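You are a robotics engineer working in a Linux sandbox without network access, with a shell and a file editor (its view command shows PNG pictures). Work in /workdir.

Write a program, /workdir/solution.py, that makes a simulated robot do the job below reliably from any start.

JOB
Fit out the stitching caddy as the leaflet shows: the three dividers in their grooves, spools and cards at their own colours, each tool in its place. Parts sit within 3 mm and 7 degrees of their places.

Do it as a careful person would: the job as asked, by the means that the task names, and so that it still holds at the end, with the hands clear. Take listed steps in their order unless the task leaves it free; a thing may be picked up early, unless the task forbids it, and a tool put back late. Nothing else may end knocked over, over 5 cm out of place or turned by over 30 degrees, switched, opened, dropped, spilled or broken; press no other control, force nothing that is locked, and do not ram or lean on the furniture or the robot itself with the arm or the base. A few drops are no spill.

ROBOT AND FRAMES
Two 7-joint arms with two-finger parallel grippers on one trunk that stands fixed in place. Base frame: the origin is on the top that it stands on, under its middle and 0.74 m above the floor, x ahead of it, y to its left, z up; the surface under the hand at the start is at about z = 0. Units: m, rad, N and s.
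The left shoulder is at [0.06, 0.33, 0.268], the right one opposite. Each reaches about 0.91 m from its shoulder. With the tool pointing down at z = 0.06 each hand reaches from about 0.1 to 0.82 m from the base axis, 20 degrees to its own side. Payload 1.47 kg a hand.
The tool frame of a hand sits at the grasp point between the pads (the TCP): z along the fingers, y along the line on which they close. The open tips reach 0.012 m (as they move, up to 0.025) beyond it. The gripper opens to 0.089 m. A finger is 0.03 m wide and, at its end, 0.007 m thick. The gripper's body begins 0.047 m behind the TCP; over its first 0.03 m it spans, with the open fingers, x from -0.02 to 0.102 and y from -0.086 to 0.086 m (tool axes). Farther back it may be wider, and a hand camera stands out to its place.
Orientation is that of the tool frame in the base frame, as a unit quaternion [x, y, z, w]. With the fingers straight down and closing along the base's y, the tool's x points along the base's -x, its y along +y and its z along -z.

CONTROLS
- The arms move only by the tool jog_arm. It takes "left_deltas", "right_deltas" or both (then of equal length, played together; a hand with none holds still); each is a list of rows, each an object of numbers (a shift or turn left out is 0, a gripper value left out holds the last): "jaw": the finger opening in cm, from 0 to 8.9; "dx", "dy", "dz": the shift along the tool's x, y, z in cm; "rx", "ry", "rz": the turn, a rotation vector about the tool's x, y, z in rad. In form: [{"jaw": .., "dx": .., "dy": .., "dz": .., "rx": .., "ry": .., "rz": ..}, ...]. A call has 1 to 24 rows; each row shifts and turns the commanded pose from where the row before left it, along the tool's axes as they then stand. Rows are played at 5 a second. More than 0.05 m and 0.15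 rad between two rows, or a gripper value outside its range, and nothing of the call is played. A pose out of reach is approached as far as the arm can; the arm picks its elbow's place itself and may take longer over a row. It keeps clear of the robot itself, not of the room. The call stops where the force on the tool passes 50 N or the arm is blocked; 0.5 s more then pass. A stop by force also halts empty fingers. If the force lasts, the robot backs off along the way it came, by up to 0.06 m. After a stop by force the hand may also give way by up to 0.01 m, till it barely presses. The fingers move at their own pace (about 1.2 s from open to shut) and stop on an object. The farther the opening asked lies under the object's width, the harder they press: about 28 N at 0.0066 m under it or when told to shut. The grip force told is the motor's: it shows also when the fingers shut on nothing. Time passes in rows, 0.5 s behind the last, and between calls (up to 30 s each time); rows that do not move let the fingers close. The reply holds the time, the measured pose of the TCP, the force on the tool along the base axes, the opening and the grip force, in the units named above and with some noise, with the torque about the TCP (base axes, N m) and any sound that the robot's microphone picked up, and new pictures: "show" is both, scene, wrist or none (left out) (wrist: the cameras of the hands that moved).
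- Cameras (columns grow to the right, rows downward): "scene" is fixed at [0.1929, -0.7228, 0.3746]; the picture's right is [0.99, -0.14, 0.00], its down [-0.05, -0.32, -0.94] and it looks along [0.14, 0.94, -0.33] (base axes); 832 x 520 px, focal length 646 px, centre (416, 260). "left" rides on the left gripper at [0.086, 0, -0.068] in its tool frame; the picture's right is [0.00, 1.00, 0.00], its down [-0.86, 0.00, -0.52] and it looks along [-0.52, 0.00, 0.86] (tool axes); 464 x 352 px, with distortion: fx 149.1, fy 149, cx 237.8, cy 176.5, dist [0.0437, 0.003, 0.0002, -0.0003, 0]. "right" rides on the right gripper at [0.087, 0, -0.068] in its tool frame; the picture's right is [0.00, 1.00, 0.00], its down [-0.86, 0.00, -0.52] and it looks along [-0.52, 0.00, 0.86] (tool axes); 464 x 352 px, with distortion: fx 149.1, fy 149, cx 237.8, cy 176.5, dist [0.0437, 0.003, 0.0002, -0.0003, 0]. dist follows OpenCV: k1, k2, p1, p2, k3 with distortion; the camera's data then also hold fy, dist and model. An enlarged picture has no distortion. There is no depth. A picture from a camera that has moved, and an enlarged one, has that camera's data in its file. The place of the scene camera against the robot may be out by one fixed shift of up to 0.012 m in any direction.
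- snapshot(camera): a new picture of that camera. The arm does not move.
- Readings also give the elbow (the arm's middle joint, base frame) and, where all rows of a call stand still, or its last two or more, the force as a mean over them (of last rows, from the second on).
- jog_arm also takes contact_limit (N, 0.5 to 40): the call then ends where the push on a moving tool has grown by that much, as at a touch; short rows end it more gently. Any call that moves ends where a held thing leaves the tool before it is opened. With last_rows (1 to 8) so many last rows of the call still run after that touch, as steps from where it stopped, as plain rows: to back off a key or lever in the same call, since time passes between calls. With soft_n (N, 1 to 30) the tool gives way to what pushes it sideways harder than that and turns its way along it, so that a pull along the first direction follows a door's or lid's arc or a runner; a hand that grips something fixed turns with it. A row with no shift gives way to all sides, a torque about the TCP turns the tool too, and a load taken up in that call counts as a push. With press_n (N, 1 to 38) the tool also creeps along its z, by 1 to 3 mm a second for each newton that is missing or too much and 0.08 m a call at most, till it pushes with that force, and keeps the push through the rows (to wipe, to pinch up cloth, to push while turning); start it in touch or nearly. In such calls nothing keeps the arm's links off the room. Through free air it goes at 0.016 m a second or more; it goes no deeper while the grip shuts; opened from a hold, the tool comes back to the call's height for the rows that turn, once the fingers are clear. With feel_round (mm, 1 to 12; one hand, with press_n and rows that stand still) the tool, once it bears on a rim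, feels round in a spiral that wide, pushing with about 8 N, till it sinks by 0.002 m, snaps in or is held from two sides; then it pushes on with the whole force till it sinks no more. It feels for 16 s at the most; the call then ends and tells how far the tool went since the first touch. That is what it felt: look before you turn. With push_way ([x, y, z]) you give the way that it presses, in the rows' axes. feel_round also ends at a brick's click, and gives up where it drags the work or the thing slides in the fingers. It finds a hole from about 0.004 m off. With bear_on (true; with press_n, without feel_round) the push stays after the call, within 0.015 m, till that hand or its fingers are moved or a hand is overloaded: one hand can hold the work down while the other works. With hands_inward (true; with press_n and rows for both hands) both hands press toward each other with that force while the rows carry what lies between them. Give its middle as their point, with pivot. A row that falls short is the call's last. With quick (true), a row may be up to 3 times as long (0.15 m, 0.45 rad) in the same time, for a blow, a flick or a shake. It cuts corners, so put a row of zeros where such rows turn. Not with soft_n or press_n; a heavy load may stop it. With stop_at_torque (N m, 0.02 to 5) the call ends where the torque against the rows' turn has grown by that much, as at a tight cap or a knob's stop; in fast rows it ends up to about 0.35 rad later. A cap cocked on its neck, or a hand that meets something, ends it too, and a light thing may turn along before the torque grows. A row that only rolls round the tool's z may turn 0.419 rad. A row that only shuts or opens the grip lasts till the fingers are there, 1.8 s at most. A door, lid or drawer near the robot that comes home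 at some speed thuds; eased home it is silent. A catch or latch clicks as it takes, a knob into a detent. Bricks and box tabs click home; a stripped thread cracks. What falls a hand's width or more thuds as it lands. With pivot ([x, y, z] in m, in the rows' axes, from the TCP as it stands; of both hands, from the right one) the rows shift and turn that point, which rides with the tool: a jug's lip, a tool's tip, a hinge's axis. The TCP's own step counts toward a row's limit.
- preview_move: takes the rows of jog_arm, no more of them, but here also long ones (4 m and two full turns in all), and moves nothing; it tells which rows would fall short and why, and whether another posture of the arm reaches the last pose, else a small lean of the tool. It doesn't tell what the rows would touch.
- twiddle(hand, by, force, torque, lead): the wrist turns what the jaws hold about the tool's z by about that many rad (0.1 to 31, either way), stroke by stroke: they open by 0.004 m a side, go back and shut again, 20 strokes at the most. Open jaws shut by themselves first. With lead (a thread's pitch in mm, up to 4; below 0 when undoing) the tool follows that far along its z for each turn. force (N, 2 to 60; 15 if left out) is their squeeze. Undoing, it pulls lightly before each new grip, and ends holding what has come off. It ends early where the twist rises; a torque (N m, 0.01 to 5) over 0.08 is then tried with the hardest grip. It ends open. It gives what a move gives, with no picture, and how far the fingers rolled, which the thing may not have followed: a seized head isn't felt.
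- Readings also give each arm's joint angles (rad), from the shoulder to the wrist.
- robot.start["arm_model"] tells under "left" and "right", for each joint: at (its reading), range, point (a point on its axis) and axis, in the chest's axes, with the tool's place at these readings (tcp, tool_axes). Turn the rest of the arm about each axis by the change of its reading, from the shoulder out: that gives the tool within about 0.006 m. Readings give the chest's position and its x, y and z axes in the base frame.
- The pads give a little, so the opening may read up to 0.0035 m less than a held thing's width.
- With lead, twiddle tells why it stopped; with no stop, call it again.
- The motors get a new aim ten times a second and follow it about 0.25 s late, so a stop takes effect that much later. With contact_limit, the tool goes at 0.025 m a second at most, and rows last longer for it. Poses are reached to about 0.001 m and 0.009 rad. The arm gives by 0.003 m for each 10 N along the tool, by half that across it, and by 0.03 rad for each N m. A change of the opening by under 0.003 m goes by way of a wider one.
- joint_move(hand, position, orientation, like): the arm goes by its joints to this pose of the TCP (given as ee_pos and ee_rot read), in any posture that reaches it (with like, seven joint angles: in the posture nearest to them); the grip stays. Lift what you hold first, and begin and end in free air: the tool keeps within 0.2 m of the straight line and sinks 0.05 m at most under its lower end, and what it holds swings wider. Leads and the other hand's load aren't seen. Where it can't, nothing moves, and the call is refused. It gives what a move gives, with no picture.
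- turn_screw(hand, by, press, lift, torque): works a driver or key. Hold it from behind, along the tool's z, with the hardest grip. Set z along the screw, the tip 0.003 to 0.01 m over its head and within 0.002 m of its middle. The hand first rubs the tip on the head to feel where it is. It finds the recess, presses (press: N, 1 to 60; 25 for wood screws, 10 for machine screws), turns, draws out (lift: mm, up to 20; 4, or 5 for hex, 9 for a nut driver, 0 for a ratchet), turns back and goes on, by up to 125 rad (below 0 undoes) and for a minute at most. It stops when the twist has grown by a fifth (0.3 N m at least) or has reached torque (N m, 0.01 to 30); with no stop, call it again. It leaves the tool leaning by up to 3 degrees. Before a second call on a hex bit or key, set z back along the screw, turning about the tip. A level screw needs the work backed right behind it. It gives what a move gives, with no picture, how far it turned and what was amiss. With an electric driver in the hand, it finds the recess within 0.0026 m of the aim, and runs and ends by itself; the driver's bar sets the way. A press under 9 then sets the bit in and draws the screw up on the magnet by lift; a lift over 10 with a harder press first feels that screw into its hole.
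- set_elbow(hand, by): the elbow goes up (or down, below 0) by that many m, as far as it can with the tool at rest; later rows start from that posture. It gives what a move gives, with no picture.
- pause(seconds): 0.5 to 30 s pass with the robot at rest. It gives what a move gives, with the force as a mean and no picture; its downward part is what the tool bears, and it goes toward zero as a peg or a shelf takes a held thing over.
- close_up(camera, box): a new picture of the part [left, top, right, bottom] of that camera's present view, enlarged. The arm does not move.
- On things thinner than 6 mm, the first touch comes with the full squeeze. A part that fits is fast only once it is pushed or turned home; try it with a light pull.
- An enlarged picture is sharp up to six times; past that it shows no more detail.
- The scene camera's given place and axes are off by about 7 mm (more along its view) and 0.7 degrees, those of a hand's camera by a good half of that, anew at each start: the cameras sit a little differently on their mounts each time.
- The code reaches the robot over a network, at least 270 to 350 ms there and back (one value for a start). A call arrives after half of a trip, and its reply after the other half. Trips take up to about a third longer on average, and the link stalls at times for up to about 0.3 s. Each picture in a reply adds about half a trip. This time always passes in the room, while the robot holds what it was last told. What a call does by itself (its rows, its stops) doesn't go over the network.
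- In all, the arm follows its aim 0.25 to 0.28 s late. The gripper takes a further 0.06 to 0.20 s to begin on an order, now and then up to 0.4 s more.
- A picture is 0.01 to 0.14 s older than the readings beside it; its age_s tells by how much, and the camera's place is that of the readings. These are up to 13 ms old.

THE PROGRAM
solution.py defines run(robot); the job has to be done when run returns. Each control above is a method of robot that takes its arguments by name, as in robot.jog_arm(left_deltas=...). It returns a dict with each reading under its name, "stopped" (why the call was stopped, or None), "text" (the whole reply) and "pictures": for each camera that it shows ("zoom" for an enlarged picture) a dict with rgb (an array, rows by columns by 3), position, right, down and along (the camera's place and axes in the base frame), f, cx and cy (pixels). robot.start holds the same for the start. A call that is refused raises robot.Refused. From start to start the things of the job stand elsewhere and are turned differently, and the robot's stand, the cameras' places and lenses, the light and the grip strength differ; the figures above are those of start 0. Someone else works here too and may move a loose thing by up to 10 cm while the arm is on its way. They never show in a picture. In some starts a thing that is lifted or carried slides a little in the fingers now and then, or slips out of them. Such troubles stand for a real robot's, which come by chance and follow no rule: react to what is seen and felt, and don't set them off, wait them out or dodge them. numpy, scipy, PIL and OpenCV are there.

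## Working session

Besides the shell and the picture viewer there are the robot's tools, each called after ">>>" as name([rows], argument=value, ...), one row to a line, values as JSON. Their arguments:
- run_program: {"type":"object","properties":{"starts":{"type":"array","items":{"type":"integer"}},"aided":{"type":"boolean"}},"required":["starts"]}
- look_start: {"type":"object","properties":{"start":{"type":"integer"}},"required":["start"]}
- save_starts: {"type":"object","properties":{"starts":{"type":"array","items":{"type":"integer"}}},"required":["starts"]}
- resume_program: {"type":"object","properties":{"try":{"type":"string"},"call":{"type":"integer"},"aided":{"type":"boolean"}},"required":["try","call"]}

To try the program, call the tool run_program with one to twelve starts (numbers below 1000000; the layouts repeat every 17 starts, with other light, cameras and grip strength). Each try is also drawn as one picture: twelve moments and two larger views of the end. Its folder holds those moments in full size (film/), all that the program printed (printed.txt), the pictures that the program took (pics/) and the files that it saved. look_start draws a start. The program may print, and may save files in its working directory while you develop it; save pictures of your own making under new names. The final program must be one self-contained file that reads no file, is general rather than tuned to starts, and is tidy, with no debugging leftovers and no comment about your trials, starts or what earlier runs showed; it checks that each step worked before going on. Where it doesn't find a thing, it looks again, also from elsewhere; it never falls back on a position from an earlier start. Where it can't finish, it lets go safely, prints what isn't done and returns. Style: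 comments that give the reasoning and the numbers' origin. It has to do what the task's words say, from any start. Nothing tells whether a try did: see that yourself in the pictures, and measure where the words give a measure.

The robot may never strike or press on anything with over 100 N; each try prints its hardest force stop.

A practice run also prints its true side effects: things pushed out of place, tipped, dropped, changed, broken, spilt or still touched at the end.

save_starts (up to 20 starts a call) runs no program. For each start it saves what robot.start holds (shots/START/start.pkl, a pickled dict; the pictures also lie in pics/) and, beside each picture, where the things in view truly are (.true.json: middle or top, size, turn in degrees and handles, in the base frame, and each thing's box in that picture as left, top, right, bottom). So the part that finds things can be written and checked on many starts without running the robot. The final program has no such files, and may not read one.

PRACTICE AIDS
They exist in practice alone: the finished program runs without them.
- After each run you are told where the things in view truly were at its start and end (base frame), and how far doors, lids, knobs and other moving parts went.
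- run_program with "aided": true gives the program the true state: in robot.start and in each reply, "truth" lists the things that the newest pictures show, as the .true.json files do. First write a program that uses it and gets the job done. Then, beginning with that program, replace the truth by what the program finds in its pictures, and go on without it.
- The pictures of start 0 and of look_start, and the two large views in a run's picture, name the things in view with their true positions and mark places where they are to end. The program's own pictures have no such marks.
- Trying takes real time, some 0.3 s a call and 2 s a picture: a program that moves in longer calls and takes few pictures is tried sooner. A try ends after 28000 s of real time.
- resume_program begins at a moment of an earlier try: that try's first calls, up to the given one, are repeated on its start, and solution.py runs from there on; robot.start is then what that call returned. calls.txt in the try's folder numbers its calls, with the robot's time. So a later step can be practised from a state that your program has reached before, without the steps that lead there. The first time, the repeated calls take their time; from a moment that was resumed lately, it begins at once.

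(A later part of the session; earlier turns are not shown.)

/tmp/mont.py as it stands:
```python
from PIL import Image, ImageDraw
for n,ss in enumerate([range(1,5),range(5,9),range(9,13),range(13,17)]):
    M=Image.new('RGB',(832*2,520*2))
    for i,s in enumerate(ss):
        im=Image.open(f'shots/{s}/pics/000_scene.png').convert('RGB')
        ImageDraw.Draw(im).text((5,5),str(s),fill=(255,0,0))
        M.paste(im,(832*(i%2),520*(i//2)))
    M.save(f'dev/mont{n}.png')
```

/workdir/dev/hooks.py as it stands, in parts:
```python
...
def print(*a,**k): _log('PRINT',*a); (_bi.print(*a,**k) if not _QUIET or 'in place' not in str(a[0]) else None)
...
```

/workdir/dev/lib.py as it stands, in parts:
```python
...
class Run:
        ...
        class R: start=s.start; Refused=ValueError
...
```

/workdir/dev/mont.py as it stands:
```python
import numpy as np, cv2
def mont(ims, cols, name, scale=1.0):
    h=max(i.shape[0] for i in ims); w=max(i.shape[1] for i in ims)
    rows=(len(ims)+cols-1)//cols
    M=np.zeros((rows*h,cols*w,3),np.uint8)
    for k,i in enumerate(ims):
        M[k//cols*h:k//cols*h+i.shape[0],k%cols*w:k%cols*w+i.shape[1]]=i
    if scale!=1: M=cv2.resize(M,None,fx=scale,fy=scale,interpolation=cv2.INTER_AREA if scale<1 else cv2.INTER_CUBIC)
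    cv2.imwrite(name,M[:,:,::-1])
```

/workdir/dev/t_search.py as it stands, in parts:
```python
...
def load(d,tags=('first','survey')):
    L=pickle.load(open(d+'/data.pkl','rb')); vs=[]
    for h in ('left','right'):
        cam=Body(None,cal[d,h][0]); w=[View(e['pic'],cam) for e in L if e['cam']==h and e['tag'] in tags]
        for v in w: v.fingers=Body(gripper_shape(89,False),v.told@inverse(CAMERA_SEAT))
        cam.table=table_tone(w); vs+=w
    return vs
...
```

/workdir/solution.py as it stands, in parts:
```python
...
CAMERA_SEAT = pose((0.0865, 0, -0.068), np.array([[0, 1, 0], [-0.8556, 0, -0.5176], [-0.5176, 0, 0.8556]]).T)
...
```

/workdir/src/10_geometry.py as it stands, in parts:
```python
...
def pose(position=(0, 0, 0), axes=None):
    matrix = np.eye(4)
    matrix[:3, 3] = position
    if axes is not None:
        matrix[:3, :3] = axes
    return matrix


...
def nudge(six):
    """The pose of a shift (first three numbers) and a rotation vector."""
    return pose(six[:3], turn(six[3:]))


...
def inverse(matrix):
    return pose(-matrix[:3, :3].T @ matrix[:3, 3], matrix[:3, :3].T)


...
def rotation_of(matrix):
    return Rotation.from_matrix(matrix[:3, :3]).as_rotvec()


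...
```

```bash
cd /workdir && cat > dev/t_resid.py <<'E'
import sys; sys.path.insert(0,'dev')
from lib import *
def go(name,n=400,show=0):
    start,rec=pickle.load(open(f'runs/{name}/rec.pkl','rb'))
    def rd(r,h): return pose(r[h+'_ee_pos'],Rotation.from_quat(r[h+'_ee_rot']).as_matrix())
    C={h:rd(start,h) for h in('left','right')}; last=dict(C); out=[]; rel=[]
    for i,(nm,kw,r) in enumerate(rec[:n]):
        if not isinstance(r,dict): continue
        if nm=='joint_move':
            h=kw['hand']; C[h]=pose(kw['position'],Rotation.from_quat(kw['orientation']).as_matrix()); e=rd(r,h)[:3,3]-C[h][:3,3]; last[h]=rd(r,h)
            if show: print(i+1,'joi',h,np.round(e*1000,1))
        elif nm=='jog_arm':
            h='left' if 'left_deltas' in kw else 'right'; D=np.eye(4)
            for d in kw[h+'_deltas']: D=D@nudge([d['dx']/100,d['dy']/100,d['dz']/100,d['rx'],d['ry'],d['rz']])
            C[h]=C[h]@D; R=rd(r,h); e=R[:3,3]-C[h][:3,3]; e2=R[:3,3]-(last[h]@D)[:3,3]
            if r['stopped'] or 'press_n' in kw: C[h]=R
            else: out.append(e); rel.append(e2)
            if show: print(i+1,'jog',h,len(kw[h+'_deltas']),np.round(e*1000,1),np.round(e2*1000,1),np.round(rotation_of(inverse(C[h])@R)*1000,0),bool(r['stopped']))
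            last[h]=R
    print(name,len(out),'persist rms',np.round(np.sqrt((np.array(out)**2).mean(0))*1000,2),'median',np.round(np.median(np.abs(out),0)*1000,2),'from reading',np.round(np.median(np.abs(rel),0)*1000,2))
for n in ['012_start0','012_start1','014_start0','015_start0','016_start0','016_start2','016_start5']: go(n)
go('016_start1',70,1)
E
python3 dev/t_resid.py
```

```text
012_start0 198 persist rms [0.73 0.74 0.67] median [0.5  0.36 0.4 ] from reading [0.39 0.4  0.37]
012_start1 214 persist rms [0.87 0.98 1.03] median [0.38 0.5  0.52] from reading [0.38 0.44 0.41]
014_start0 117 persist rms [0.71 0.59 0.95] median [0.5  0.39 0.72] from reading [0.4  0.39 0.4 ]
015_start0 43 persist rms [0.58 0.8  0.87] median [0.4  0.43 0.58] from reading [0.4  0.44 0.47]
016_start0 102 persist rms [0.66 0.61 0.75] median [0.39 0.4  0.43] from reading [0.48 0.41 0.4 ]
016_start2 120 persist rms [0.62 0.71 0.74] median [0.34 0.42 0.34] from reading [0.4  0.47 0.38]
016_start5 173 persist rms [ 3.09  5.37 26.  ] median [0.41 0.31 0.6 ] from reading [0.4  0.36 0.56]
1 jog left 1 [ 0.  -0.1  0. ] [ 0.  -0.1  0. ] [0. 0. 0.] False
2 jog right 1 [ 0.  -0.2  0. ] [ 0.  -0.2  0. ] [0. 0. 0.] False
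3 joi right [-0.3  0.4  0. ]
8 joi left [0.1 0.3 0.1]
13 joi left [ 0.2 -1.   0.1]
18 joi right [ 0.5 -1.5  0.1]
23 joi right [0.7 0.  0. ]
24 joi left [0.1 0.3 0. ]
26 jog left 10 [ 0.8 -0.4  0. ] [ 0.9 -0.8  0. ] [-3.  1.  3.] False
29 jog left 10 [0.7 0.5 0.8] [-0.2  0.9  0.8] [-4. -0. -0.] False
32 jog left 10 [-0.7 -0.4  0.6] [-1.3 -0.9 -0.2] [-1. -4.  2.] False
34 jog left 1 [-0.5 -1.2 -0.5] [ 0.  -0.9 -1.1] [-4.  1.  2.] False
35 joi left [-0.   0.7  0.4]
36 joi right [-0.1  0.1  0.2]
38 jog right 10 [ 0.6  0.5 -0.4] [ 0.6  0.6 -0.5] [-1.  0.  6.] False
41 jog right 10 [ 1.6 -0.1  0.6] [ 1.  -0.6  1. ] [-0.  5. -0.] False
44 jog right 10 [-0.3 -0.3 -0.2] [-1.9 -0.3 -0.8] [-5. -3. -3.] False
46 jog right 2 [ 0.7 -1.1  0.3] [ 1.2 -0.7  0.5] [-2.  1.  2.] False
47 joi right [ 0.1 -0.2  0.7]
48 joi left [ 0.1 -0.6 -0.2]
51 jog left 1 [ 0.3  0.7 -0.4] [ 0.2  1.3 -0.2] [ 2. -2. -1.] False
52 jog left 8 [ 0.5 -0.4 -0.1] [ 0.2 -1.4  0.4] [-1. -1. -2.] False
54 jog left 4 [ 2.9 -0.8 -0.5] [ 2.5 -0.5 -0.3] [ 0. -1.  0.] False
56 jog left 10 [0.1 0.5 1.3] [-2.7  1.2  1.8] [ 2. -3.  3.] False
57 jog left 1 [-0.1  1.4  0.5] [-0.2  1.  -0.8] [ 3. -2.  2.] False
58 jog left 2 [ 0.4  1.1 -0.6] [ 0.8 -0.2 -1.1] [ 5. -3.  3.] False
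59 jog left 2 [0.  0.9 0.1] [-0.1 -0.   0.7] [ 2. -3.  3.] False
60 joi left [0.8 0.6 0.2]
62 jog left 10 [ 0.2 -0.2 -0.2] [-0.9 -1.1 -0.5] [-6. -3.  0.] False
63 jog left 1 [ 0.  -0.  -0.2] [-0.2  0.2  0. ] [-3. -3.  0.] False
69 jog left 10 [ 0.9 -0.1 -0.1] [ 0.8 -0.   0.1] [-4.  2.  1.] False
016_start1 20 persist rms [0.86 0.68 0.49] median [0.45 0.46 0.32] from reading [0.72 0.67 0.5 ]
```

```bash
cd /workdir && ls -la --time-style=full-iso runs/016_start*/log.txt runs/016_start*/solution.py runs/015*/log.txt runs/014*/log.txt runs/012*/log.txt runs/012*/solution.py | cut -c30- && cat > dev/t_trim.py <<'E'
import sys; sys.path.insert(0,'dev')
from lib import *
def go(name,n=400,show=0):
    start,rec=pickle.load(open(f'runs/{name}/rec.pkl','rb'))
    def rd(r,h): return pose(r[h+'_ee_pos'],Rotation.from_quat(r[h+'_ee_rot']).as_matrix())
    last=start; out={'left':[],'right':[]}; lastkw=None
    for h in out:
        p=start['pictures'][h]; l,_,r=np.linalg.svd(np.stack([p[k] for k in ("right","down","along")],1)); T=inverse(rd(start,h))@pose(p['position'],l@r)@inverse(CAMERA_SEAT)
        print('  start',h,np.round(np.r_[T[:3,3],rotation_of(T)]*1000,2))
    for i,(nm,kw,r) in enumerate(rec[:n]):
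        if not isinstance(r,dict): continue
        if nm in('jog_arm','joint_move'): last=r; lastkw=(nm,kw); fresh=True
        if nm=='close_up' and fresh:
            fresh=False
            h=kw['camera']; p=r['pictures']['zoom']; l,_,rr=np.linalg.svd(np.stack([p[k] for k in ("right","down","along")],1))
            T=inverse(rd(last,h))@pose(p['position'],l@rr)@inverse(CAMERA_SEAT); six=np.r_[T[:3,3],rotation_of(T)]*1000
            d=lastkw[1].get(h+'_deltas',[{}])[-1]; sp=np.linalg.norm([d.get(k,0) for k in('dx','dy','dz')])
            out[h].append([*six,sp if lastkw[0]=='jog_arm' else -1])
            if show: print(i+1,h,np.round(six,1),round(sp,1),lastkw[0],p.get('age_s'))
    for h,o in out.items():
        o=np.array(o); slow=o[(o[:,6]>=0)&(o[:,6]<0.5)]
        print(name,h,len(o),'median',np.round(np.median(o[:,:6],0),2),'std',np.round(o[:,:6].std(0),2),'slow',len(slow),np.round(slow[:,:6].mean(0),2),np.round(slow[:,:6].std(0),2))
for n in ['012_start0','012_start1','016_start5']: go(n)
go('016_start9',130,1)
E
python3 dev/t_trim.py 2>&1 | cut -c1-250
```

```text
10 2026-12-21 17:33:40.667961775 +0000 runs/012_start0/log.txt
46 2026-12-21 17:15:22.835907527 +0000 runs/012_start0/solution.py
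89 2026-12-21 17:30:15.547954705 +0000 runs/012_start1/log.txt
46 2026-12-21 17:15:21.089322511 +0000 runs/012_start1/solution.py
07 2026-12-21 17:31:35.587957464 +0000 runs/012_start2/log.txt
46 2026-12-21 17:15:22.864132276 +0000 runs/012_start2/solution.py
83 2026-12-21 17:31:44.011957754 +0000 runs/012_start3/log.txt
46 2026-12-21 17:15:22.451732099 +0000 runs/012_start3/solution.py
20 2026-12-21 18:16:07.776049559 +0000 runs/014_start0/log.txt
46 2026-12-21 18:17:59.664053415 +0000 runs/014_start3/log.txt
93 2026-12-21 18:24:01.644522725 +0000 runs/015_start0/log.txt
59 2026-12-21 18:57:26.740004475 +0000 runs/016_start0/log.txt
96 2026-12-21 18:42:45.847409507 +0000 runs/016_start0/solution.py
26 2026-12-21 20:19:59.964175184 +0000 runs/016_start1/log.txt
96 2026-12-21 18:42:45.707246573 +0000 runs/016_start1/solution.py
95 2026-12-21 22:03:59.186879427 +0000 runs/016_start12/log.txt
96 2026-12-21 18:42:45.235279407 +0000 runs/016_start12/solution.py
80 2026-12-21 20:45:20.996227606 +0000 runs/016_start2/log.txt
96 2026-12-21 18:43:07.852528410 +0000 runs/016_start2/solution.py
68 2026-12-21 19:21:02.136053256 +0000 runs/016_start5/log.txt
96 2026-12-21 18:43:06.076049120 +0000 runs/016_start5/solution.py
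20 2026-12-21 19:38:41.228089756 +0000 runs/016_start9/log.txt
96 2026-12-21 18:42:45.790502290 +0000 runs/016_start9/solution.py
/workdir/dev/t_trim.py:22: RuntimeWarning: Mean of empty slice.
  print(name,h,len(o),'median',np.round(np.median(o[:,:6],0),2),'std',np.round(o[:,:6].std(0),2),'slow',len(slow),np.round(slow[:,:6].mean(0),2),np.round(slow[:,:6].std(0),2))
numpy/_core/_methods.py:136: RuntimeWarning: invalid value encountered in divide
  ret = um.true_divide(
numpy/_core/_methods.py:222: RuntimeWarning: Degrees of freedom <= 0 for slice
  ret = _var(a, axis=axis, dtype=dtype, out=out, ddof=ddof,
numpy/_core/_methods.py:180: RuntimeWarning: invalid value encountered in divide
  arrmean = um.true_divide(arrmean, div, out=arrmean,
numpy/_core/_methods.py:211: RuntimeWarning: invalid value encountered in divide
  ret = um.true_divide(
  start left [-0.69  0.33 -0.09  2.07  0.14  0.35]
  start right [-0.5  -0.21 -0.    1.87  0.    0.95]
012_start0 left 48 median [ 0.19 -0.95 -0.14 -0.44  1.42  1.53] std [0.65 0.44 0.33 1.38 1.77 1.38] slow 9 [ 0.66 -0.59 -0.14 -0.74  0.99  2.2 ] [0.53 0.37 0.11 1.2  0.79 0.78]
012_start0 right 20 median [ 0.15  0.7   0.14 -0.48 -0.6   1.26] std [0.46 0.35 0.3  1.97 1.66 1.3 ] slow 6 [-0.01  0.47 -0.13 -0.19 -0.91  0.92] [0.28 0.45 0.11 0.43 0.58 1.36]
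  start left [ 1.56  0.07 -0.66 -1.06  1.42 -0.2 ]
  start right [ 1.12  0.58  0.12 -0.91  0.22 -1.39]
012_start1 left 46 median [-0.47  1.19 -0.47  0.44  0.21 -1.17] std [0.77 0.51 0.39 1.21 1.31 1.15] slow 13 [-0.36  1.03 -0.62  0.55  0.49 -0.99] [0.72 0.56 0.22 0.95 0.85 1.03]
012_start1 right 18 median [-0.21 -0.65  0.06  0.56  1.33 -1.05] std [0.7  0.45 0.39 1.42 1.29 1.11] slow 5 [ 0.04 -0.66  0.16  0.05  0.77 -0.66] [0.75 0.33 0.09 1.08 1.14 1.16]
  start left [ 1.85  0.28 -0.38  0.22  1.19 -1.54]
  start right [ 0.98  0.77  0.    0.77  1.22 -1.41]
016_start5 left 71 median [-0.87 -0.31 -0.49 -0.51 -0.07 -0.39] std [0.73 0.91 0.36 1.72 1.14 1.55] slow 37 [-0.6  -0.47 -0.43 -0.33 -0.05 -0.07] [0.8  0.75 0.32 1.   0.98 1.33]
016_start5 right 4 median [-0.77 -0.56 -0.1  -0.36 -0.13 -0.27] std [0.49 0.36 0.26 0.9  0.81 2.13] slow 0 [nan nan nan nan nan nan] [nan nan nan nan nan nan]
Traceback (most recent call last):
  File "/workdir/dev/t_trim.py", line 24, in <module>
    go('016_start9',130,1)
    ~~^^^^^^^^^^^^^^^^^^^^
  File "/workdir/dev/t_trim.py", line 4, in go
    start,rec=pickle.load(open(f'runs/{name}/rec.pkl','rb'))
                          ~~~~^^^^^^^^^^^^^^^^^^^^^^^^^^^^^
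FileNotFoundError: [Errno 2] No such file or directory: 'runs/016_start9/rec.pkl'
```

```bash
cd /workdir && sed -i "s/^for n in.*//; s/go('016_start9',130,1)/go('016_start5',200,1)/" dev/t_trim.py && python3 dev/t_trim.py 2>&1 | cut -c1-250 | head -64; tail -3 runs/016_start9/log.txt | cut -c1-200
```

```text
/workdir/dev/t_trim.py:22: RuntimeWarning: Mean of empty slice.
  print(name,h,len(o),'median',np.round(np.median(o[:,:6],0),2),'std',np.round(o[:,:6].std(0),2),'slow',len(slow),np.round(slow[:,:6].mean(0),2),np.round(slow[:,:6].std(0),2))
numpy/_core/_methods.py:136: RuntimeWarning: invalid value encountered in divide
  ret = um.true_divide(
numpy/_core/_methods.py:222: RuntimeWarning: Degrees of freedom <= 0 for slice
  ret = _var(a, axis=axis, dtype=dtype, out=out, ddof=ddof,
numpy/_core/_methods.py:180: RuntimeWarning: invalid value encountered in divide
  arrmean = um.true_divide(arrmean, div, out=arrmean,
numpy/_core/_methods.py:211: RuntimeWarning: invalid value encountered in divide
  ret = um.true_divide(
  start left [ 1.85  0.28 -0.38  0.22  1.19 -1.54]
  start right [ 0.98  0.77  0.    0.77  1.22 -1.41]
4 right [-0.9 -0.7 -0.  -0.2  0.8 -2.1] 0.0 joint_move 0.035
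9 left [-1.1  0.1 -0.6 -3.  -0.1 -2. ] 0.0 joint_move 0.021
14 left [-1.3  0.  -0.5 -1.4  1.1  0. ] 0.0 joint_move 0.024
19 right [-0.7 -0.1 -0.2  1.5 -1.   1.5] 0.0 joint_move 0.019
27 left [-0.7  1.5 -0.6 -2.6  1.4 -3.3] 1.5 jog_arm 0.026
30 left [-1.1 -0.3  0.3 -0.2 -0.3  1.6] 0.2 jog_arm 0.031
33 left [-0.1 -1.3 -0.4 -0.4  0.4  0.9] 0.2 jog_arm 0.019
39 right [-0.9 -0.4  0.1 -0.5  0.5 -2.4] 2.3 jog_arm 0.027
45 right [ 0.3 -1.  -0.5 -0.8 -0.8  2.4] 2.0 jog_arm 0.031
52 left [ 0.2 -1.5 -0.9  1.7 -0.7  0.3] 1.3 jog_arm 0.045
54 left [ 0.5 -1.9 -0.4  0.1 -0.2 -1.6] 3.5 jog_arm 0.036
63 left [-0.8  1.2 -0.7 -2.5  1.9  0.2] 0.0 jog_arm 0.03
69 left [-1.5 -0.4 -0.2 -0.2 -0.8  0.8] 0.3 jog_arm 0.035
75 left [-0.1 -0.6 -0.9  0.9 -0.8  1.3] 0.2 jog_arm 0.043
83 left [ 0.1  1.5 -0.4  1.6  1.6 -2. ] 0.9 jog_arm 0.028
86 left [-1.4  0.1 -0.3 -1.1 -1.3  0.9] 0.2 jog_arm 0.016
89 left [-0.4 -1.2 -0.7  0.1 -0.9  1. ] 0.2 jog_arm 0.041
96 left [-0.1  1.5 -0.6  0.2  0.5  1. ] 1.3 jog_arm 0.023
98 left [-0.1  1.8 -0.3  2.3  2.1 -0.4] 3.4 jog_arm 0.025
104 left [-0.8 -0.3 -0.7 -1.   0.4 -3.6] 0.8 jog_arm 0.039
108 left [-1.3  0.  -0.5 -1.5 -0.8 -0.6] 0.3 jog_arm 0.048
120 left [-1.2 -0.4 -0.2 -4.2  0.1 -1.3] 2.0 jog_arm 0.047
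127 left [-1.2 -0.5 -0.6 -0.6  2.6 -2.2] 3.4 jog_arm 0.044
129 left [-1.2  0.3 -0.7 -0.4  1.1 -0.4] 2.9 jog_arm 0.045
135 left [-0.9 -0.3 -1.1 -1.9  0.  -2.3] 1.9 jog_arm 0.02
137 left [-1.3 -0.3 -0.4 -0.3 -0.9 -1.7] 0.3 jog_arm 0.022
149 left [-1.3 -0.4 -0.2 -0.2 -0.6 -1.6] 0.2 jog_arm 0.015
151 left [-1.6 -0.3 -0.4 -0.4 -0.9 -1.8] 0.2 jog_arm 0.043
153 left [-1.2 -0.1 -0.5 -0.7  1.2 -1.4] 0.3 jog_arm 0.047
171 left [-1.2 -0.4 -0.5 -0.1 -0.7 -1.8] 0.2 jog_arm 0.028
173 left [-0.9 -0.5 -0.7 -0.5 -0.1 -1.8] 0.3 jog_arm 0.019
175 left [-1.2 -0.2 -0.6 -0.5  1.7 -1.4] 0.2 jog_arm 0.043
182 left [-1.6  0.2 -0.2  4.1 -0.8 -1.6] 2.0 jog_arm 0.029
189 left [-0.5 -0.6 -0.6 -5.5 -1.8  1.2] 3.8 jog_arm 0.039
191 left [-1.2 -0.6 -0.7  2.4  2.1  1.8] 2.9 jog_arm 0.02
200 left [-1.2  0.2 -0.4 -2.6  1.1 -0.9] 0.0 jog_arm 0.03
016_start5 left 32 median [-1.15 -0.26 -0.53 -0.38 -0.02 -1.06] std [0.57 0.84 0.25 1.88 1.14 1.45] slow 16 [-1.04 -0.27 -0.45 -0.64 -0.11 -0.39] [0.45 0.56 0.27 0.89 1.01 1.26]
016_start5 right 4 median [-0.77 -0.56 -0.1  -0.36 -0.13 -0.27] std [0.49 0.36 0.26 0.9  0.81 2.13] slow 0 [nan nan nan nan nan nan] [nan nan nan nan nan nan]
[1237] joi l 0  t 2181.6 [389.0, 248.1, 309.7] F [1.0, 0.5, -0.7] o 88.6 0.0 q7 0.243  
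[1242] joi l 0  t 2186.3 [388.9, 499.4, 309.5] F [0.3, 0.6, 0.4] o 88.6 0.1 q7 -0.469  
[1247] joi r 0  t 2190.3 [389.2, 1.2, 310.4] F [0.9, 0.8, -0.2] o 88.8 0.0 q7 0.796  
```

```bash
cd /workdir && grep -B12 -A3 "slipped out" runs/016_start2/log.txt | cut -c1-330; echo ------; grep -B12 -A3 "slipped out" runs/016_start5/log.txt | cut -c1-330; echo -----; grep -B10 -A4 "left the tool" runs/016_start1/log.txt runs/012_start2/log.txt | cut -c1-330 | cut -d/ -f3- | head -60
```

```text
[1666] PLAN pincushion left 1.19 set_in pick [304.0, 286.0, 44.0] [-0.18, 0.25, 0.7] place [252.0, 27.0, 52.0] [-1.01, 0.36, 0.93] z [-0.0, 0.0, -1.0] [-0.0, -0.0, -1.0] gap 0.011 cpu 1167
[1667] jog l 1  t 2851.4 [413.0, 266.2, 260.1] F [0.3, 0.9, -1.0] o 48.8 0.0 q7 0.003  
[1668] jog l 6  t 2853.8 [327.3, 241.4, 134.5] F [-0.3, -0.2, -0.3] o 48.8 0.1 q7 0.74  
[1669]   fit#103 pincushion q=0.99 col=0.84 moved [0.7, -0.2, -0.0] rot [0.0, 0.0, 0.0]
[1670] jog l 4  t 2856.0 [302.7, 286.7, 83.8] F [0.1, -0.4, 0.8] o 48.8 0.0 q7 0.632  
[1671]   fit#104 pincushion q=0.97 col=0.87 moved [0.2, -0.0, -0.0] rot [0.0, 0.0, -0.0]
[1672] jog l 15 {'contact_limit': 3} t 2860.7 [304.5, 286.9, 44.2] F [0.6, 1.0, 0.3] o 48.8 0.1 q7 0.634  
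[1673] jog l 1  t 2862.4 [304.3, 286.9, 44.2] F [-1.3, -1.0, 0.1] o 37.7 27.9 q7 0.632  
[1674] jog l 5 {'contact_limit': 12} t 2864.2 [303.4, 287.0, 58.5] F [-0.6, 0.3, 0.4] o 37.7 28.3 q7 0.63  
[1675] jog l 3  t 2865.7 [303.3, 286.4, 112.1] F [0.1, -0.1, 0.0] o 27.6 1.4 q7 0.63  
[1676] jog l 16  t 2866.7 [303.6, 286.3, 112.1] F [0.1, 0.5, -0.3] o 25.6 0.1 q7 0.63 STOP stopped in row 1 (left hand): the held thing left the tool; the commanded pose is now the measured one 
[1676]    TEXT ['stopped in row 1 (left hand): the held thing left the tool; the commanded pose is now the measured one']
[1676] PRINT pincushion: it slipped out of the fingers
[1677] jog l 1  t 2867.8 [303.3, 287.1, 135.4] F [0.2, -0.2, 0.5] o 25.6 0.1 q7 0.627  
[1678] jog l 2  t 2869.0 [303.7, 287.3, 201.3] F [-0.1, 1.5, 0.8] o 25.6 0.0 q7 0.625  
[1679] joi l 0  t 2870.8 [415.3, 266.2, 259.8] F [-0.2, 0.3, -0.2] o 25.6 0.1 q7 0.007  
------
[473] jog l 2  t 927.3 [291.3, 448.3, 219.8] F [-0.4, -0.8, 0.2] o 88.4 0.0 q7 1.044  
[474] joi l 0  t 929.5 [252.7, 597.5, 329.4] F [-0.5, -0.7, -0.8] o 88.4 0.1 q7 0.012  
[475] joi r 0  t 932.6 [238.6, -18.2, 259.0] F [0.1, 0.6, -0.5] o 88.9 0.1 q7 -0.014  
[477] PLAN teal card right 0.26 set_in pick [330.0, 143.0, 61.0] [1.05, 0.54, -1.05] place [247.0, 240.0, 69.0] [1.25, 0.6, -1.12] z [-0.0, -0.0, -1.0] [-0.0, 0.0, -1.0] gap 0.011 cpu 440
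[478] jog r 1  t 935.2 [239.1, -18.4, 259.4] F [0.8, 0.6, 0.2] o 13.2 0.1 q7 -0.016  
[479] jog r 8  t 937.6 [330.5, 91.8, 141.5] F [0.3, 0.3, 0.7] o 13.2 0.1 q7 1.014  
[480]   fit#71 teal card q=0.93 col=0.31 moved [0.1, 0.2, -0.0] rot [-0.0, -0.0, -0.4]
[481] jog r 4  t 939.8 [329.9, 143.6, 82.3] F [0.1, -0.9, 0.4] o 13.2 0.0 q7 1.096  
[482]   fit#72 teal card q=0.93 col=0.47 moved [-0.1, 0.1, -0.0] rot [-0.0, -0.0, 0.0]
[483] jog r 9 {'contact_limit': 3} t 943.0 [330.4, 143.7, 60.7] F [1.4, 0.0, 1.1] o 13.2 0.0 q7 1.1  
[484] jog r 1  t 944.2 [330.6, 143.6, 60.8] F [0.1, -0.9, -0.1] o 2.0 24.3 q7 1.1  
[485] jog r 5 {'contact_limit': 12} t 946.0 [331.9, 143.7, 74.4] F [0.0, 0.8, 0.4] o 0.0 6.0 q7 1.096  
[485] PRINT teal card: it slipped out of the fingers
[486] jog r 2  t 947.0 [332.7, 145.3, 77.9] F [-0.1, 0.4, 3.0] o 0.0 22.8 q7 1.096 STOP stopped in row 2 (right hand): the held thing left the tool; the commanded pose is now the measured one 
[486]    TEXT ['stopped in row 2 (right hand): the held thing left the tool; the commanded pose is now the measured one']
[487] jog r 4  t 948.7 [331.5, 146.6, 216.6] F [-0.8, 0.0, 0.7] o 0.0 22.4 q7 1.082  
-----
log.txt-[598] PLAN short divider right 0.99 set_in pick [440.0, -205.0, 39.0] [0.32, 0.4, 1.26] place [244.0, -10.0, 47.0] [1.05, 0.37, -1.43] z [0.0, 0.0, -1.0] [-0.0, 0.0, -1.0] gap 0.011 cpu 1184
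log.txt-[599] jog r 1  t 1594.4 [401.1, -219.3, 260.2] F [-0.2, 0.7, 0.0] o 16.4 0.2 q7 -0.019  
log.txt-[600] jog r 10  t 1597.3 [389.7, -205.3, 134.8] F [0.4, 0.2, -0.4] o 16.4 0.1 q7 -1.185  
log.txt-[601]   fit#47 short divider q=0.95 col=0.43 moved [0.1, -0.1, -0.6] rot [-0.1, -0.0, -0.0]
log.txt-[602] jog r 4  t 1599.6 [441.2, -206.3, 64.1] F [-0.4, 0.4, -0.3] o 16.4 0.1 q7 -1.276  
log.txt-[603]   fit#48 short divider q=0.95 col=0.62 moved [0.3, 0.2, 1.1] rot [-0.2, -0.4, 0.1]
log.txt-[604] jog r 9 {'contact_limit': 3} t 1603.1 [440.3, -206.5, 40.4] F [0.6, -0.3, -0.1] o 16.4 0.0 q7 -1.306  
log.txt-[605] jog r 1  t 1604.6 [440.5, -206.2, 40.5] F [-0.1, -0.3, -0.1] o 6.1 27.7 q7 -1.304  
log.txt-[606] jog r 5 {'contact_limit': 12} t 1606.7 [439.1, -206.8, 55.4] F [0.1, 0.6, -1.0] o 6.1 27.4 q7 -1.293  
log.txt-[607] jog r 3  t 1608.3 [437.3, -206.5, 97.7] F [0.3, -0.4, 0.2] o 6.1 27.6 q7 -1.267  
log.txt:[608] jog r 24  t 1611.1 [384.3, -121.2, 99.3] F [-0.2, 0.2, -0.1] o 0.0 22.6 q7 -0.33 STOP stopped in row 10 (right hand): the held thing left the tool; the commanded pose is now the measured one 
log.txt:[608]    TEXT ['stopped in row 10 (right hand): the held thing left the tool; the commanded pose is now the measured one']
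log.txt-[608] PRINT short divider: it slipped out of the fingers
log.txt-[609] jog r 1  t 1612.1 [383.9, -122.1, 134.4] F [0.5, -0.5, 0.6] o 0.0 22.5 q7 -0.333  
log.txt-[610] jog r 2  t 1613.5 [384.1, -123.1, 200.9] F [0.0, 0.1, 0.0] o 0.0 22.6 q7 -0.34  
log.txt-[611] joi r 0  t 1615.0 [361.8, -135.2, 261.2] F [-0.6, -0.5, -0.2] o 0.0 22.3 q7 -0.002  
--
log.txt-[197] PLAN green spool left 1.56 pick [389.0, 347.0, 54.0] [0.05, 0.33, -0.84] place [259.0, 122.0, 62.0] [-0.81, 0.29, -0.84] z [0.0, -0.0, -1.0] [0.0, -0.0, -1.0]
log.txt-[198] jog l 1  t 347.8 [417.9, 349.1, 239.3] F [0.3, -0.6, -0.6] o 40.8 0.0 q7 0.005  
log.txt-[199] jog l 6  t 349.9 [352.4, 313.0, 134.1] F [-0.9, 0.3, 0.5] o 40.8 0.0 q7 -0.677  
log.txt-[200]   fit#46 green spool q=0.70 col=0.72 moved [-0.0, 0.2, -0.0] rot [0.0, -0.0, -0.0]
log.txt-[201] jog l 4  t 352.4 [386.7, 349.1, 74.6] F [1.1, 0.1, 0.3] o 40.8 0.0 q7 -0.792  
log.txt-[202]   fit#47 green spool q=0.66 col=0.75 moved [-0.1, 0.0, -0.0] rot [0.0, -0.0, 0.0]
log.txt-[203] jog l 9 {'contact_limit': 3} t 356.4 [389.9, 348.4, 53.7] F [0.4, -0.4, -0.1] o 40.8 0.1 q7 -0.805  
log.txt-[204] jog l 1  t 357.9 [389.8, 348.4, 53.9] F [0.1, 0.8, 0.6] o 28.5 16.8 q7 -0.805  
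log.txt-[205] jog l 5 {'contact_limit': 12} t 359.8 [390.6, 347.7, 68.0] F [0.3, 0.0, 0.0] o 28.5 17.0 q7 -0.794  
log.txt-[206] jog l 3  t 361.2 [391.4, 346.1, 113.4] F [-0.3, -0.1, -0.1] o 28.5 16.8 q7 -0.775  
log.txt:[207] jog l 15  t 363.9 [345.7, 216.9, 116.0] F [0.1, -0.5, -0.2] o 21.8 0.0 q7 -0.841 STOP stopped in row 9 (left hand): the held thing left the tool; the commanded pose is now the measured one 
log.txt:[207]    TEXT ['stopped in row 9 (left hand): the held thing left the tool; the commanded pose is now the measured one']
log.txt:[207] PRINT green spool: stopped while carrying: stopped in row 9 (left hand): the held thing left the tool; the commanded pose is now the measured one
log.txt-[212] jog l 1  t 367.3 [345.8, 217.7, 115.4] F [0.2, -0.5, -0.4] o 41.0 0.1 q7 -0.841  
log.txt-[213] jog l 3  t 368.8 [345.8, 218.4, 199.7] F [-0.4, 0.6, -0.5] o 41.0 0.1 q7 -0.845  
log.txt-[217] ===== yellow spool cpu 99
log.txt-[218] joi l 0  t 374.9 [371.4, 152.9, 238.6] F [0.0, 0.6, -0.4] o 41.0 0.0 q7 0.0  
```

```bash
cd /workdir && for s in 0 2 5 9 12; do echo "## $s"; grep "truth-belief" runs/016_start$s/log.txt | awk '{ $1="";$2=""; print }' | uniq | tr '\n' ';' | sed 's/  */ /g' | cut -c1-3200; echo; done
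```

```text
## 0
 short divider [0.1, 0.1, -0.7] 0 0; short divider [-0.5, 0.1, -0.5] 0 0; short divider [-0.3, 0.7, 0.1] 0 1; short divider [-0.5, 0.4, -0.3] 0 1; short divider [-0.5, 0.3, -0.2] 0 1; short divider [0.4, 0.1, 0.1] 0 1; short divider [-1.0, -0.0, 0.4] 0 1; short divider [-1.1, -0.1, 0.4] 0 1; short divider [-1.4, -1.2, 0.1] 0 1; short divider [-1.1, -1.3, 0.2] 0 1; short divider [-1.1, -1.1, 0.3] 0 1; silk spool [-0.5, 1.0, 0.3] 0 0; silk spool [0.5, 0.3, 0.5] 0 1;

## 2
 short divider [-0.9, 0.5, 0.3] 0 0; short divider [-0.9, -1.5, -0.4] 0 0; short divider [-0.9, -1.6, -0.4] 0 0; short divider [-1.0, -1.5, -0.8] 0 1; short divider [-0.6, -1.5, -0.4] 0 1; short divider [-0.7, -1.6, -0.3] 0 1; silk spool [-2.2, -0.6, -0.0] 0 0; silk spool [-0.6, 0.5, 0.0] 0 1; silk spool [-0.8, -1.3, 0.5] 0 0; silk spool [-1.6, 0.1, -0.6] 0 1; silk spool [-2.2, 0.3, -0.6] 1 0; silk spool [-1.4, 0.8, -0.2] 0 1; silk spool [-1.9, -0.4, 0.2] 0 0; silk spool [-1.3, 0.8, 0.3] 0 1; floss card [-0.7, -1.5, -0.2] 0 0; floss card [-0.0, -1.2, -0.7] 0 1; floss card [0.7, 0.7, -0.6] 0 0; floss card [0.2, -0.8, -0.1] 0 1; floss card [0.5, -1.2, 0.3] 0 0; floss card [0.4, -0.5, 0.2] 0 1; floss card [0.6, -0.7, 0.4] 0 1; floss card [-0.4, -1.0, 0.3] 1 1; steel thimble [0.5, 0.4, 2.3] 1 0; steel thimble [1.8, 0.5, 0.6] 1 1; needle case [-1.7, 0.1, -0.3] 1 0; needle case [-1.9, -0.1, -0.4] 1 1; barrel pincushion [0.5, -2.2, -0.4] 0 0; barrel pincushion [-1.0, -1.2, -0.9] 0 1;

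## 5
 short divider [0.8, -2.2, -0.8] 1 0; short divider [1.6, -0.2, -0.5] 1 1; short divider [1.8, -0.3, -0.6] 1 1; short divider [1.0, 0.5, 0.2] 0 1; short divider [1.4, 0.3, 0.1] 0 1; short divider [1.2, 0.3, 0.2] 0 1; silk spool [2.1, -0.5, -0.4] 0 0; silk spool [1.6, 0.6, 1.0] 0 1; silk spool [1.1, 0.7, 0.1] 0 1; silk spool [1.1, 0.1, -0.2] 0 1; silk spool [1.7, 0.7, 0.0] 0 1; silk spool [1.2, -0.2, 0.5] 0 1; silk spool [1.2, 0.7, -0.0] 0 1; silk spool [1.0, 0.5, 0.2] 0 1; silk spool [2.0, 0.8, 0.8] 0 1; silk spool [0.1, 1.2, -0.3] 0 1; silk spool [5.7, 1.0, 6.3] 2 0; silk spool [2.6, 0.6, -1.1] 5 1; silk spool [1.7, -0.7, -0.6] 0 0; silk spool [0.8, -1.2, -0.6] 0 1; floss card [0.8, 0.5, -0.9] 0 1; floss card [0.9, 0.1, 0.5] 0 1; floss card [1.2, 1.0, 0.8] 0 0; floss card [1.6, -0.6, -0.8] 0 1; floss card [1.9, 1.4, 0.3] 0 0; floss card [1.7, -0.4, 0.2] 0 1; floss card [1.2, 0.5, 0.2] 0 0; floss card [1.6, 0.0, -0.2] 0 1;

## 9
 short divider [-0.3, 0.1, -0.3] 0 0; short divider [0.0, 0.5, -0.7] 0 0; short divider [0.1, 0.8, -0.7] 0 0; short divider [-0.3, 1.2, -0.8] 0 1; short divider [-0.1, 1.0, -0.0] 0 1; short divider [-0.1, 1.1, 0.1] 0 1; short divider [0.7, -0.5, -0.1] 0 0; short divider [0.7, -0.9, -0.4] 0 0; short divider [0.6, -1.0, -0.5] 0 0; short divider [0.5, -0.5, -0.3] 0 1; short divider [0.9, -0.6, 0.1] 0 1; short divider [0.8, -0.7, 0.3] 0 1; silk spool [-0.4, -1.0, 0.1] 0 0; silk spool [-0.4, 0.5, 0.6] 3 1; silk spool [-0.1, -0.1, 0.4] 0 0; silk spool [-1.0, 0.1, 0.4] 0 1; silk spool [-0.6, 0.7, -0.0] 1 0; silk spool [-1.2, -0.1, 0.6] 1 1; silk spool [0.2, -0.9, 0.1] 0 0; silk spool [-1.8, 0.3, 0.6] 0 1; floss card [-0.2, -1.0, -0.2] 1 0; floss card [0.7, -0.2, -0.0] 0 1; floss card [-0.2, -0.8, 0.1] 0 0; floss card [1.3, -0.5, 0.0] 0 1; floss card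 [0.0, -1.6, 0.3] 0 0; floss card [0.2, 0.4, -0.7] 0 1; floss card [-0.1, -1.2, 0.1] 0 0; floss card [0.3, 0.4, -0.5] 0 1; steel thimble [-1.1, -0.8, 0.2] 0 0; steel thimble [-1.6, 0.4, -1.0] 0 1; needle case [1.1, 1.3, -0.3] 0 0; needle case [-1.0, -0.3, 0.5] 0 1; barrel pincushion [0.4, -0.3, 0.0] 1 1; barrel pincushion [0.4, 0.4, -0.7] 0 1;

## 12
 silk spool [0.5, -0.2, 0.3] 0 0; silk spool [-0.1, -0.1, 0.3] 0 1; silk spool [-0.7, -0.5, 0.3] 1 0; silk spool [-0.6, -0.6, 1.0] 0 1; silk spool [0.3, -1.4, 0.1] 0 1; silk spool [1.1, -1.2, -0.5] 0 1; silk spool [-0.2, -1.4, -0.6] 0 0; silk spool [-1.6, -1.3, 0.0] 0 1; floss card [0.5, -1.2, -0.5] 0 0; floss card [0.7, -1.0, -0.9] 0 1; floss card [0.0, -0.1, -0.4] 0 1; floss card [1.0, -0.9, -0.2] 0 1; floss card [0.9, -0.1, -0.6] 0 0; floss card [1.2, -0.1, -0.1] 0 1; floss card [0.6, 0.9, 0.3] 0 0; floss card [0.0, -0.6, -0.4] 0 1; steel thimble [1.0, 0.4, -0.4] 0 0; steel thimble [1.7, 0.1, -0.6] 0 1; needle case [0.3, -1.1, 0.2] 1 0; needle case [0.9, -0.9, 0.1] 0 1; barrel pincushion [0.6, -1.2, -0.5] 0 0; barrel pincushion [0.0, -1.0, 0.2] 0 1; handle divider [-1.6, -1.6, 2.7] 0 0; handle divider [-1.5, -0.7, 3.1] 0 0; handle divider [-1.6, -0.6, 3.0] 0 0; handle divider [-0.4, 0.2, 3.4] 1 1; handle divider [-0.7, -0.2, 3.6] 1 1; handle divider [-0.8, -0.1, 3.6] 1 1; handle divider [-1.5, -0.3, 2.8] 1 1;
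```

```bash
cd /workdir && python3 - <<'E'
import sys; sys.path.insert(0,'dev')
import cv2
from mont import mont
L=[('016_start0',31),('016_start2',23),('016_start2',113),('016_start12',62),('016_start9',88),('016_start5',108)]
ims=[cv2.imread(f'runs/{d}/ov/{i:03d}.jpg')[:,:,::-1] for d,i in L]
mont(ims,3,'dev/a.png',0.9)
E
grep -h "fit#31 \|fit#30 " runs/016_start0/log.txt; grep -h "fit#23 " runs/016_start2/log.txt;  grep -h "fit#6[12] " runs/016_start12/log.txt
```

```text
[171]   fit#30 blue spool q=0.85 col=0.31 moved [-0.0, 0.0, -0.0] rot [0.0, 0.0, -0.0]
[182]   fit#31 caddy q=0.56 col=0.27 moved [0.1, -0.3, 0.0] rot [0.0, 0.0, -0.0]
[145]   fit#23 caddy q=0.56 col=0.30 moved [0.3, 0.1, 0.0] rot [0.0, 0.0, 0.0]
[701]   fit#61 caddy q=0.79 col=0.24 moved [-0.1, -0.4, 0.0] rot [-0.0, -0.0, -0.2]
[701]   fit#62 orange card q=0.50 col=0.16 moved [-0.5, -0.6, -0.0] rot [0.3, -0.2, 0.2]
```

View /workdir/dev/a.png

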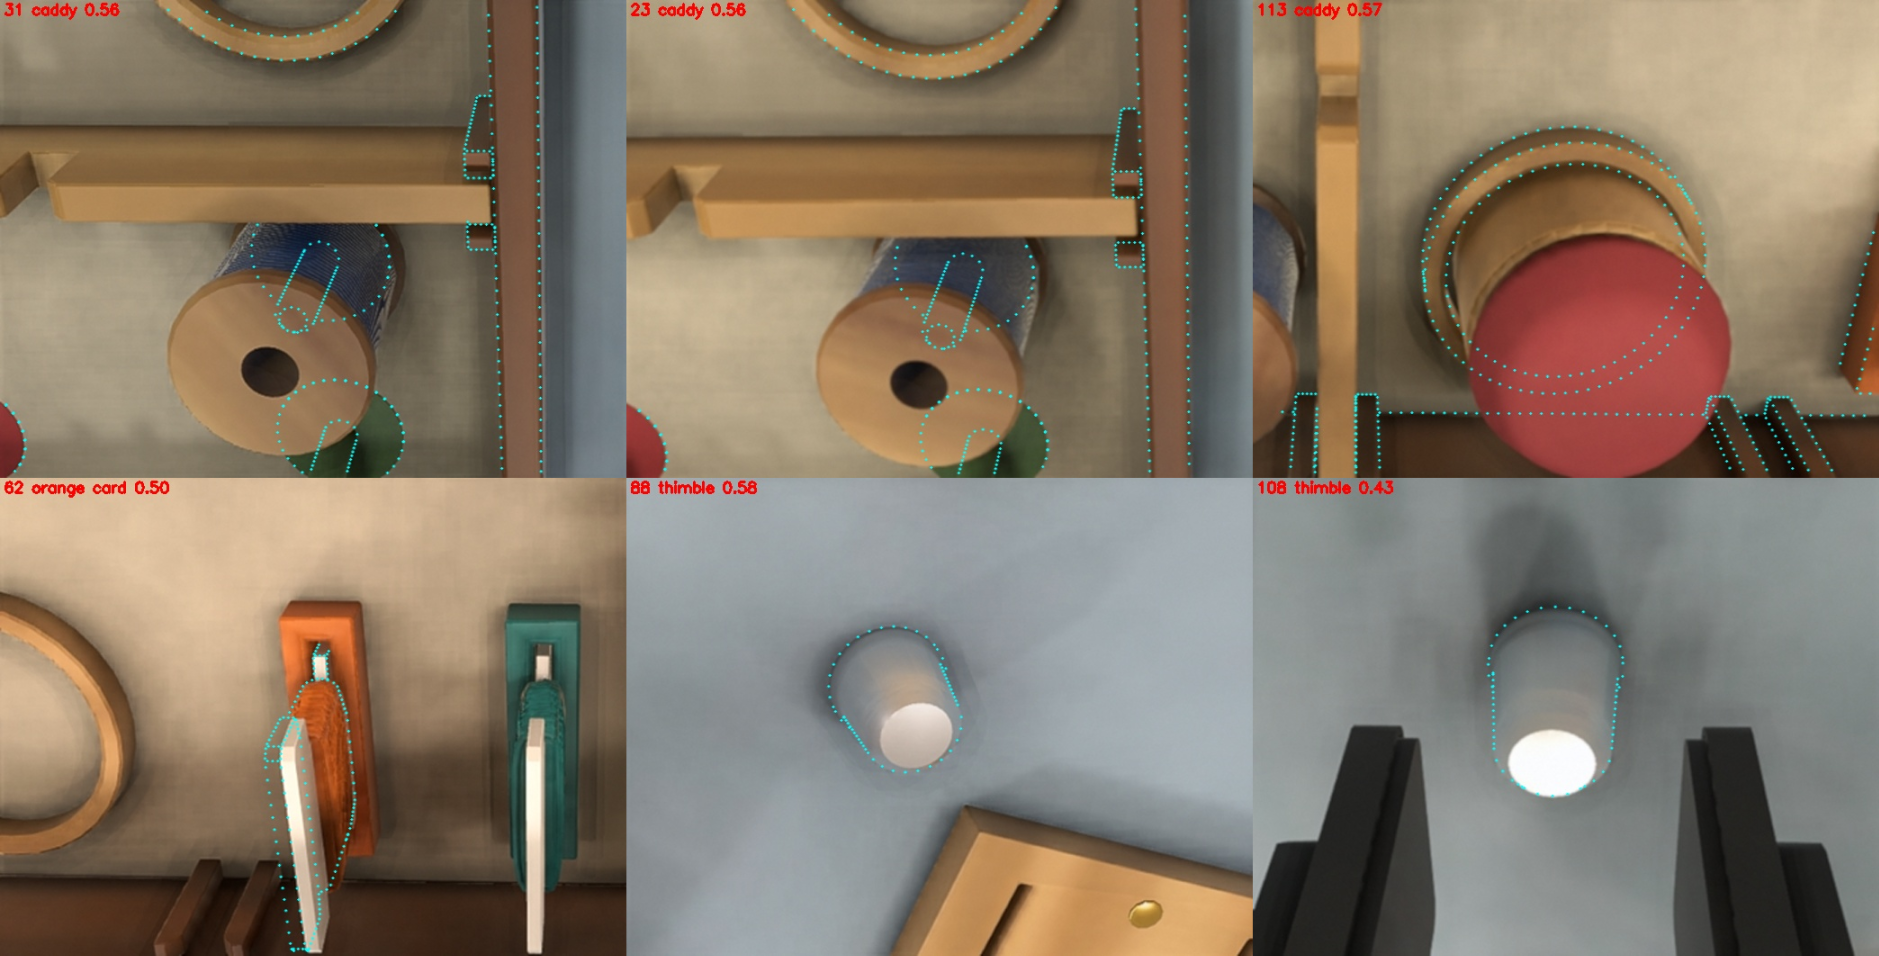

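```bash
cd /workdir && cat > dev/t_truth.py <<'E'
import sys,pickle
name=sys.argv[1]; key=sys.argv[2]
start,rec=pickle.load(open(f'runs/{name}/rec.pkl','rb'))
last={}
for i,(nm,kw,r) in enumerate(rec):
    if isinstance(r,dict):
        for t in r.get('truth') or []:
            if key in t['name']:
                c=t.get('centre'); k=(round(c[0],2),round(c[1],2))
                s=(tuple(round(x,3) for x in c),t.get('yaw'),t.get('tilt'))
                if last.get(k)!=s: last[k]=s; print(i+1,t['name'],*s)
E
python3 dev/t_truth.py 016_start12 "floss card" | awk '$4+0>0 {print}' | tail -40; echo; python3 dev/t_truth.py 016_start5 "floss card" | tail -22; python3 - <<'E'
import pickle
start,rec=pickle.load(open('/workdir/runs/016_start5/rec.pkl','rb'))
print(start['truth'][:3])
E
```

```text
574 floss card (0.243, 0.276, 0.037) -83.0 1
575 floss card (0.243, 0.276, 0.031) -83.0 1
576 floss card (0.243, 0.276, 0.031) -83.0 0
592 floss card (0.259, 0.143, 0.038) -90.0 0
593 floss card (0.259, 0.143, 0.072) -90.0 0
594 floss card (0.32, 0.25, 0.07) -83.0 0
595 floss card (0.32, 0.249, 0.07) -83.0 0
596 floss card (0.319, 0.25, 0.042) -83.0 0
598 floss card (0.319, 0.248, 0.042) -83.0 0
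599 floss card (0.319, 0.248, 0.042) -83.0 1
600 floss card (0.319, 0.248, 0.042) -83.0 0
601 floss card (0.319, 0.248, 0.036) -83.0 0
602 floss card (0.319, 0.248, 0.031) -83.0 1
603 floss card (0.319, 0.249, 0.031) -83.0 0
662 floss card (0.259, 0.097, 0.023) -91.0 0
663 floss card (0.259, 0.096, 0.037) -91.0 0
664 floss card (0.259, 0.096, 0.1) -91.0 0
665 floss card (0.315, 0.285, 0.099) -83.0 0
667 floss card (0.314, 0.284, 0.041) -83.0 0
670 floss card (0.314, 0.283, 0.041) -82.0 0
675 floss card (0.315, 0.284, 0.035) -83.0 1
676 floss card (0.315, 0.284, 0.031) -82.0 0
[{'name': 'stitching caddy', 'centre': [0.271, 0.338, 0.021], 'size': [0.24, 0.15, 0.041], 'yaw': -83.0, 'tilt': 0, 'foot_top_z': [0.0, 0.041]}, {'name': 'handle divider', 'centre': [0.476, 0.33, 0.037], 'size': [0.225, 0.006, 0.074], 'yaw': -90.0, 'tilt': 0, 'foot_top_z': [0.0, 0.074]}, {'name': 'short divider', 'centre': [0.43, 0.413, 0.014], 'size': [0.135, 0.006, 0.028], 'yaw': -90.0, 'tilt': 0, 'foot_top_z': [0.0, 0.028]}]
```

```bash
cd /workdir && cat > dev/t_truth.py <<'E'
import sys,pickle,numpy as np
# truth changes: name substring, call range
name=sys.argv[1]; key=sys.argv[2]; a,b=(int(x) for x in sys.argv[3].split('-')) if len(sys.argv)>3 else (0,99999)
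start,rec=pickle.load(open(f'runs/{name}/rec.pkl','rb'))
last={}
for i,(nm,kw,r) in enumerate(rec):
    if isinstance(r,dict):
        for t in r.get('truth') or []:
            if key in t['name'] and 'centre' in t:
                c=t.get('centre'); k=(t['name'],round(c[0],2),round(c[1],2))
                s=(tuple(round(x,3) for x in c),t.get('yaw'),t.get('tilt'))
                if last.get(k)!=s:
                    last[k]=s
                    if a<=i+1<=b: print(i+1,t['name'],*s)
E
python3 dev/t_truth.py 016_start12 "floss card" 660-3000 | awk '{print}' | head -30; echo; python3 dev/t_truth.py 016_start5 "floss card" 535-560; sed -n '/^\[69[0-9]\]/p;/^\[70[01]\]/p' runs/016_start12/log.txt | cut -c1-200
```

```text
660 floss card (0.276, -0.034, 0.042) -93.0 1
661 floss card (0.276, -0.035, 0.043) -93.0 0
662 floss card (0.275, -0.034, 0.039) -93.0 0
663 floss card (0.275, -0.035, 0.031) -93.0 0
665 floss card (0.275, -0.034, 0.031) -93.0 0
681 floss card (0.331, -0.202, 0.037) -90.0 0
682 floss card (0.331, -0.201, 0.091) -90.0 1
683 floss card (0.277, 0.001, 0.09) -93.0 0
685 floss card (0.276, 0.002, 0.044) -93.0 0
692 floss card (0.277, 0.001, 0.044) -93.0 1
693 floss card (0.276, 0.001, 0.037) -93.0 1
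694 floss card (0.276, 0.002, 0.038) -93.0 1
695 floss card (0.276, 0.001, 0.031) -93.0 1
695 floss card (0.274, -0.034, 0.031) -94.0 0
696 floss card (0.276, 0.002, 0.031) -93.0 1
697 floss card (0.276, 0.0, 0.031) -93.0 4
2710 floss card (0.259, -0.157, 0.037) -90.0 0
2711 floss card (0.259, -0.157, 0.085) -90.0 0
2712 floss card (0.347, -0.038, 0.086) -93.0 0
2713 floss card (0.347, -0.039, 0.086) -93.0 0
2714 floss card (0.346, -0.037, 0.041) -94.0 0
2715 floss card (0.346, -0.038, 0.041) -94.0 0
2716 floss card (0.346, -0.037, 0.041) -93.0 0
2717 floss card (0.346, -0.038, 0.041) -93.0 0
2718 floss card (0.346, -0.038, 0.037) -93.0 0
2719 floss card (0.346, -0.038, 0.031) -93.0 0
2736 floss card (0.259, -0.202, 0.037) -90.0 0
2737 floss card (0.258, -0.202, 0.09) -90.0 1
2738 floss card (0.35, -0.003, 0.087) -94.0 1
2739 floss card (0.35, -0.004, 0.087) -94.0 0

535 floss card (0.248, 0.24, 0.041) -83.0 0
538 floss card (0.248, 0.24, 0.041) -83.0 1
539 floss card (0.248, 0.24, 0.042) -83.0 0
542 floss card (0.248, 0.24, 0.039) -83.0 1
543 floss card (0.248, 0.24, 0.031) -83.0 1
544 floss card (0.248, 0.24, 0.031) -83.0 2
545 floss card (0.248, 0.238, 0.031) -83.0 3
546 floss card (0.247, 0.241, 0.031) -83.0 4
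[690] jog r 1 {'contact_limit': 4} t 1737.8 [276.1, 1.8, 81.3] F [-1.1, -0.5, -0.6] o 1.9 24.0 q7 1.047  
[691] jog r 1 {'contact_limit': 4} t 1738.9 [276.0, 1.8, 81.3] F [-0.6, 0.7, 0.1] o 1.9 24.0 q7 1.047  
[692] jog r 1 {'contact_limit': 4} t 1739.9 [276.8, 0.4, 81.0] F [-0.4, 0.3, -0.3] o 1.9 24.4 q7 1.035  
[692]   lined [-0.32, -0.26, 12.26]
[693] jog r 7 {'contact_limit': 3} t 1742.2 [276.6, 0.6, 74.5] F [-0.2, 0.0, 0.0] o 1.9 23.9 q7 1.033  
[694] jog r 5 {'contact_limit': 4} t 1743.7 [276.9, 1.3, 75.0] F [-0.3, -0.6, -0.7] o 1.9 23.8 q7 1.033 STOP stopped in row 3 (right hand): the force 
[695] jog r 24 {'press_n': 3} t 1749.4 [276.2, 0.8, 68.3] F [0.5, -0.1, 3.6] o 1.9 24.5 q7 1.051  
[696] jog r 2 {'contact_limit': 4} t 1759.8 [276.1, 1.1, 68.4] F [2.3, 0.3, 1.5] o 1.9 23.9 q7 1.049 STOP stopped in row 2 (right hand): the force 
[697] jog r 1  t 1763.1 [276.2, 1.3, 68.3] F [0.1, -0.1, -0.2] o 10.3 0.0 q7 1.038  
[698] jog r 7 {'contact_limit': 4} t 1773.2 [276.1, -0.1, 88.0] F [-0.1, -0.7, 0.4] o 10.3 0.1 q7 1.004  
[699] jog r 2  t 1786.9 [275.5, -0.3, 135.6] F [0.3, 0.1, 0.5] o 10.3 0.0 q7 0.953  
[700] jog r 2  t 1802.5 [273.3, -41.3, 134.4] F [-0.3, -0.4, -0.2] o 10.3 0.0 q7 0.848  
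[701]   fit#61 caddy q=0.79 col=0.24 moved [-0.1, -0.4, 0.0] rot [-0.0, -0.0, -0.2]
[701]   fit#62 orange card q=0.50 col=0.16 moved [-0.5, -0.6, -0.0] rot [0.3, -0.2, 0.2]
[701] SITS orange card False 0.9 0.4
[701] PRINT orange card: it does not sit in its place
```

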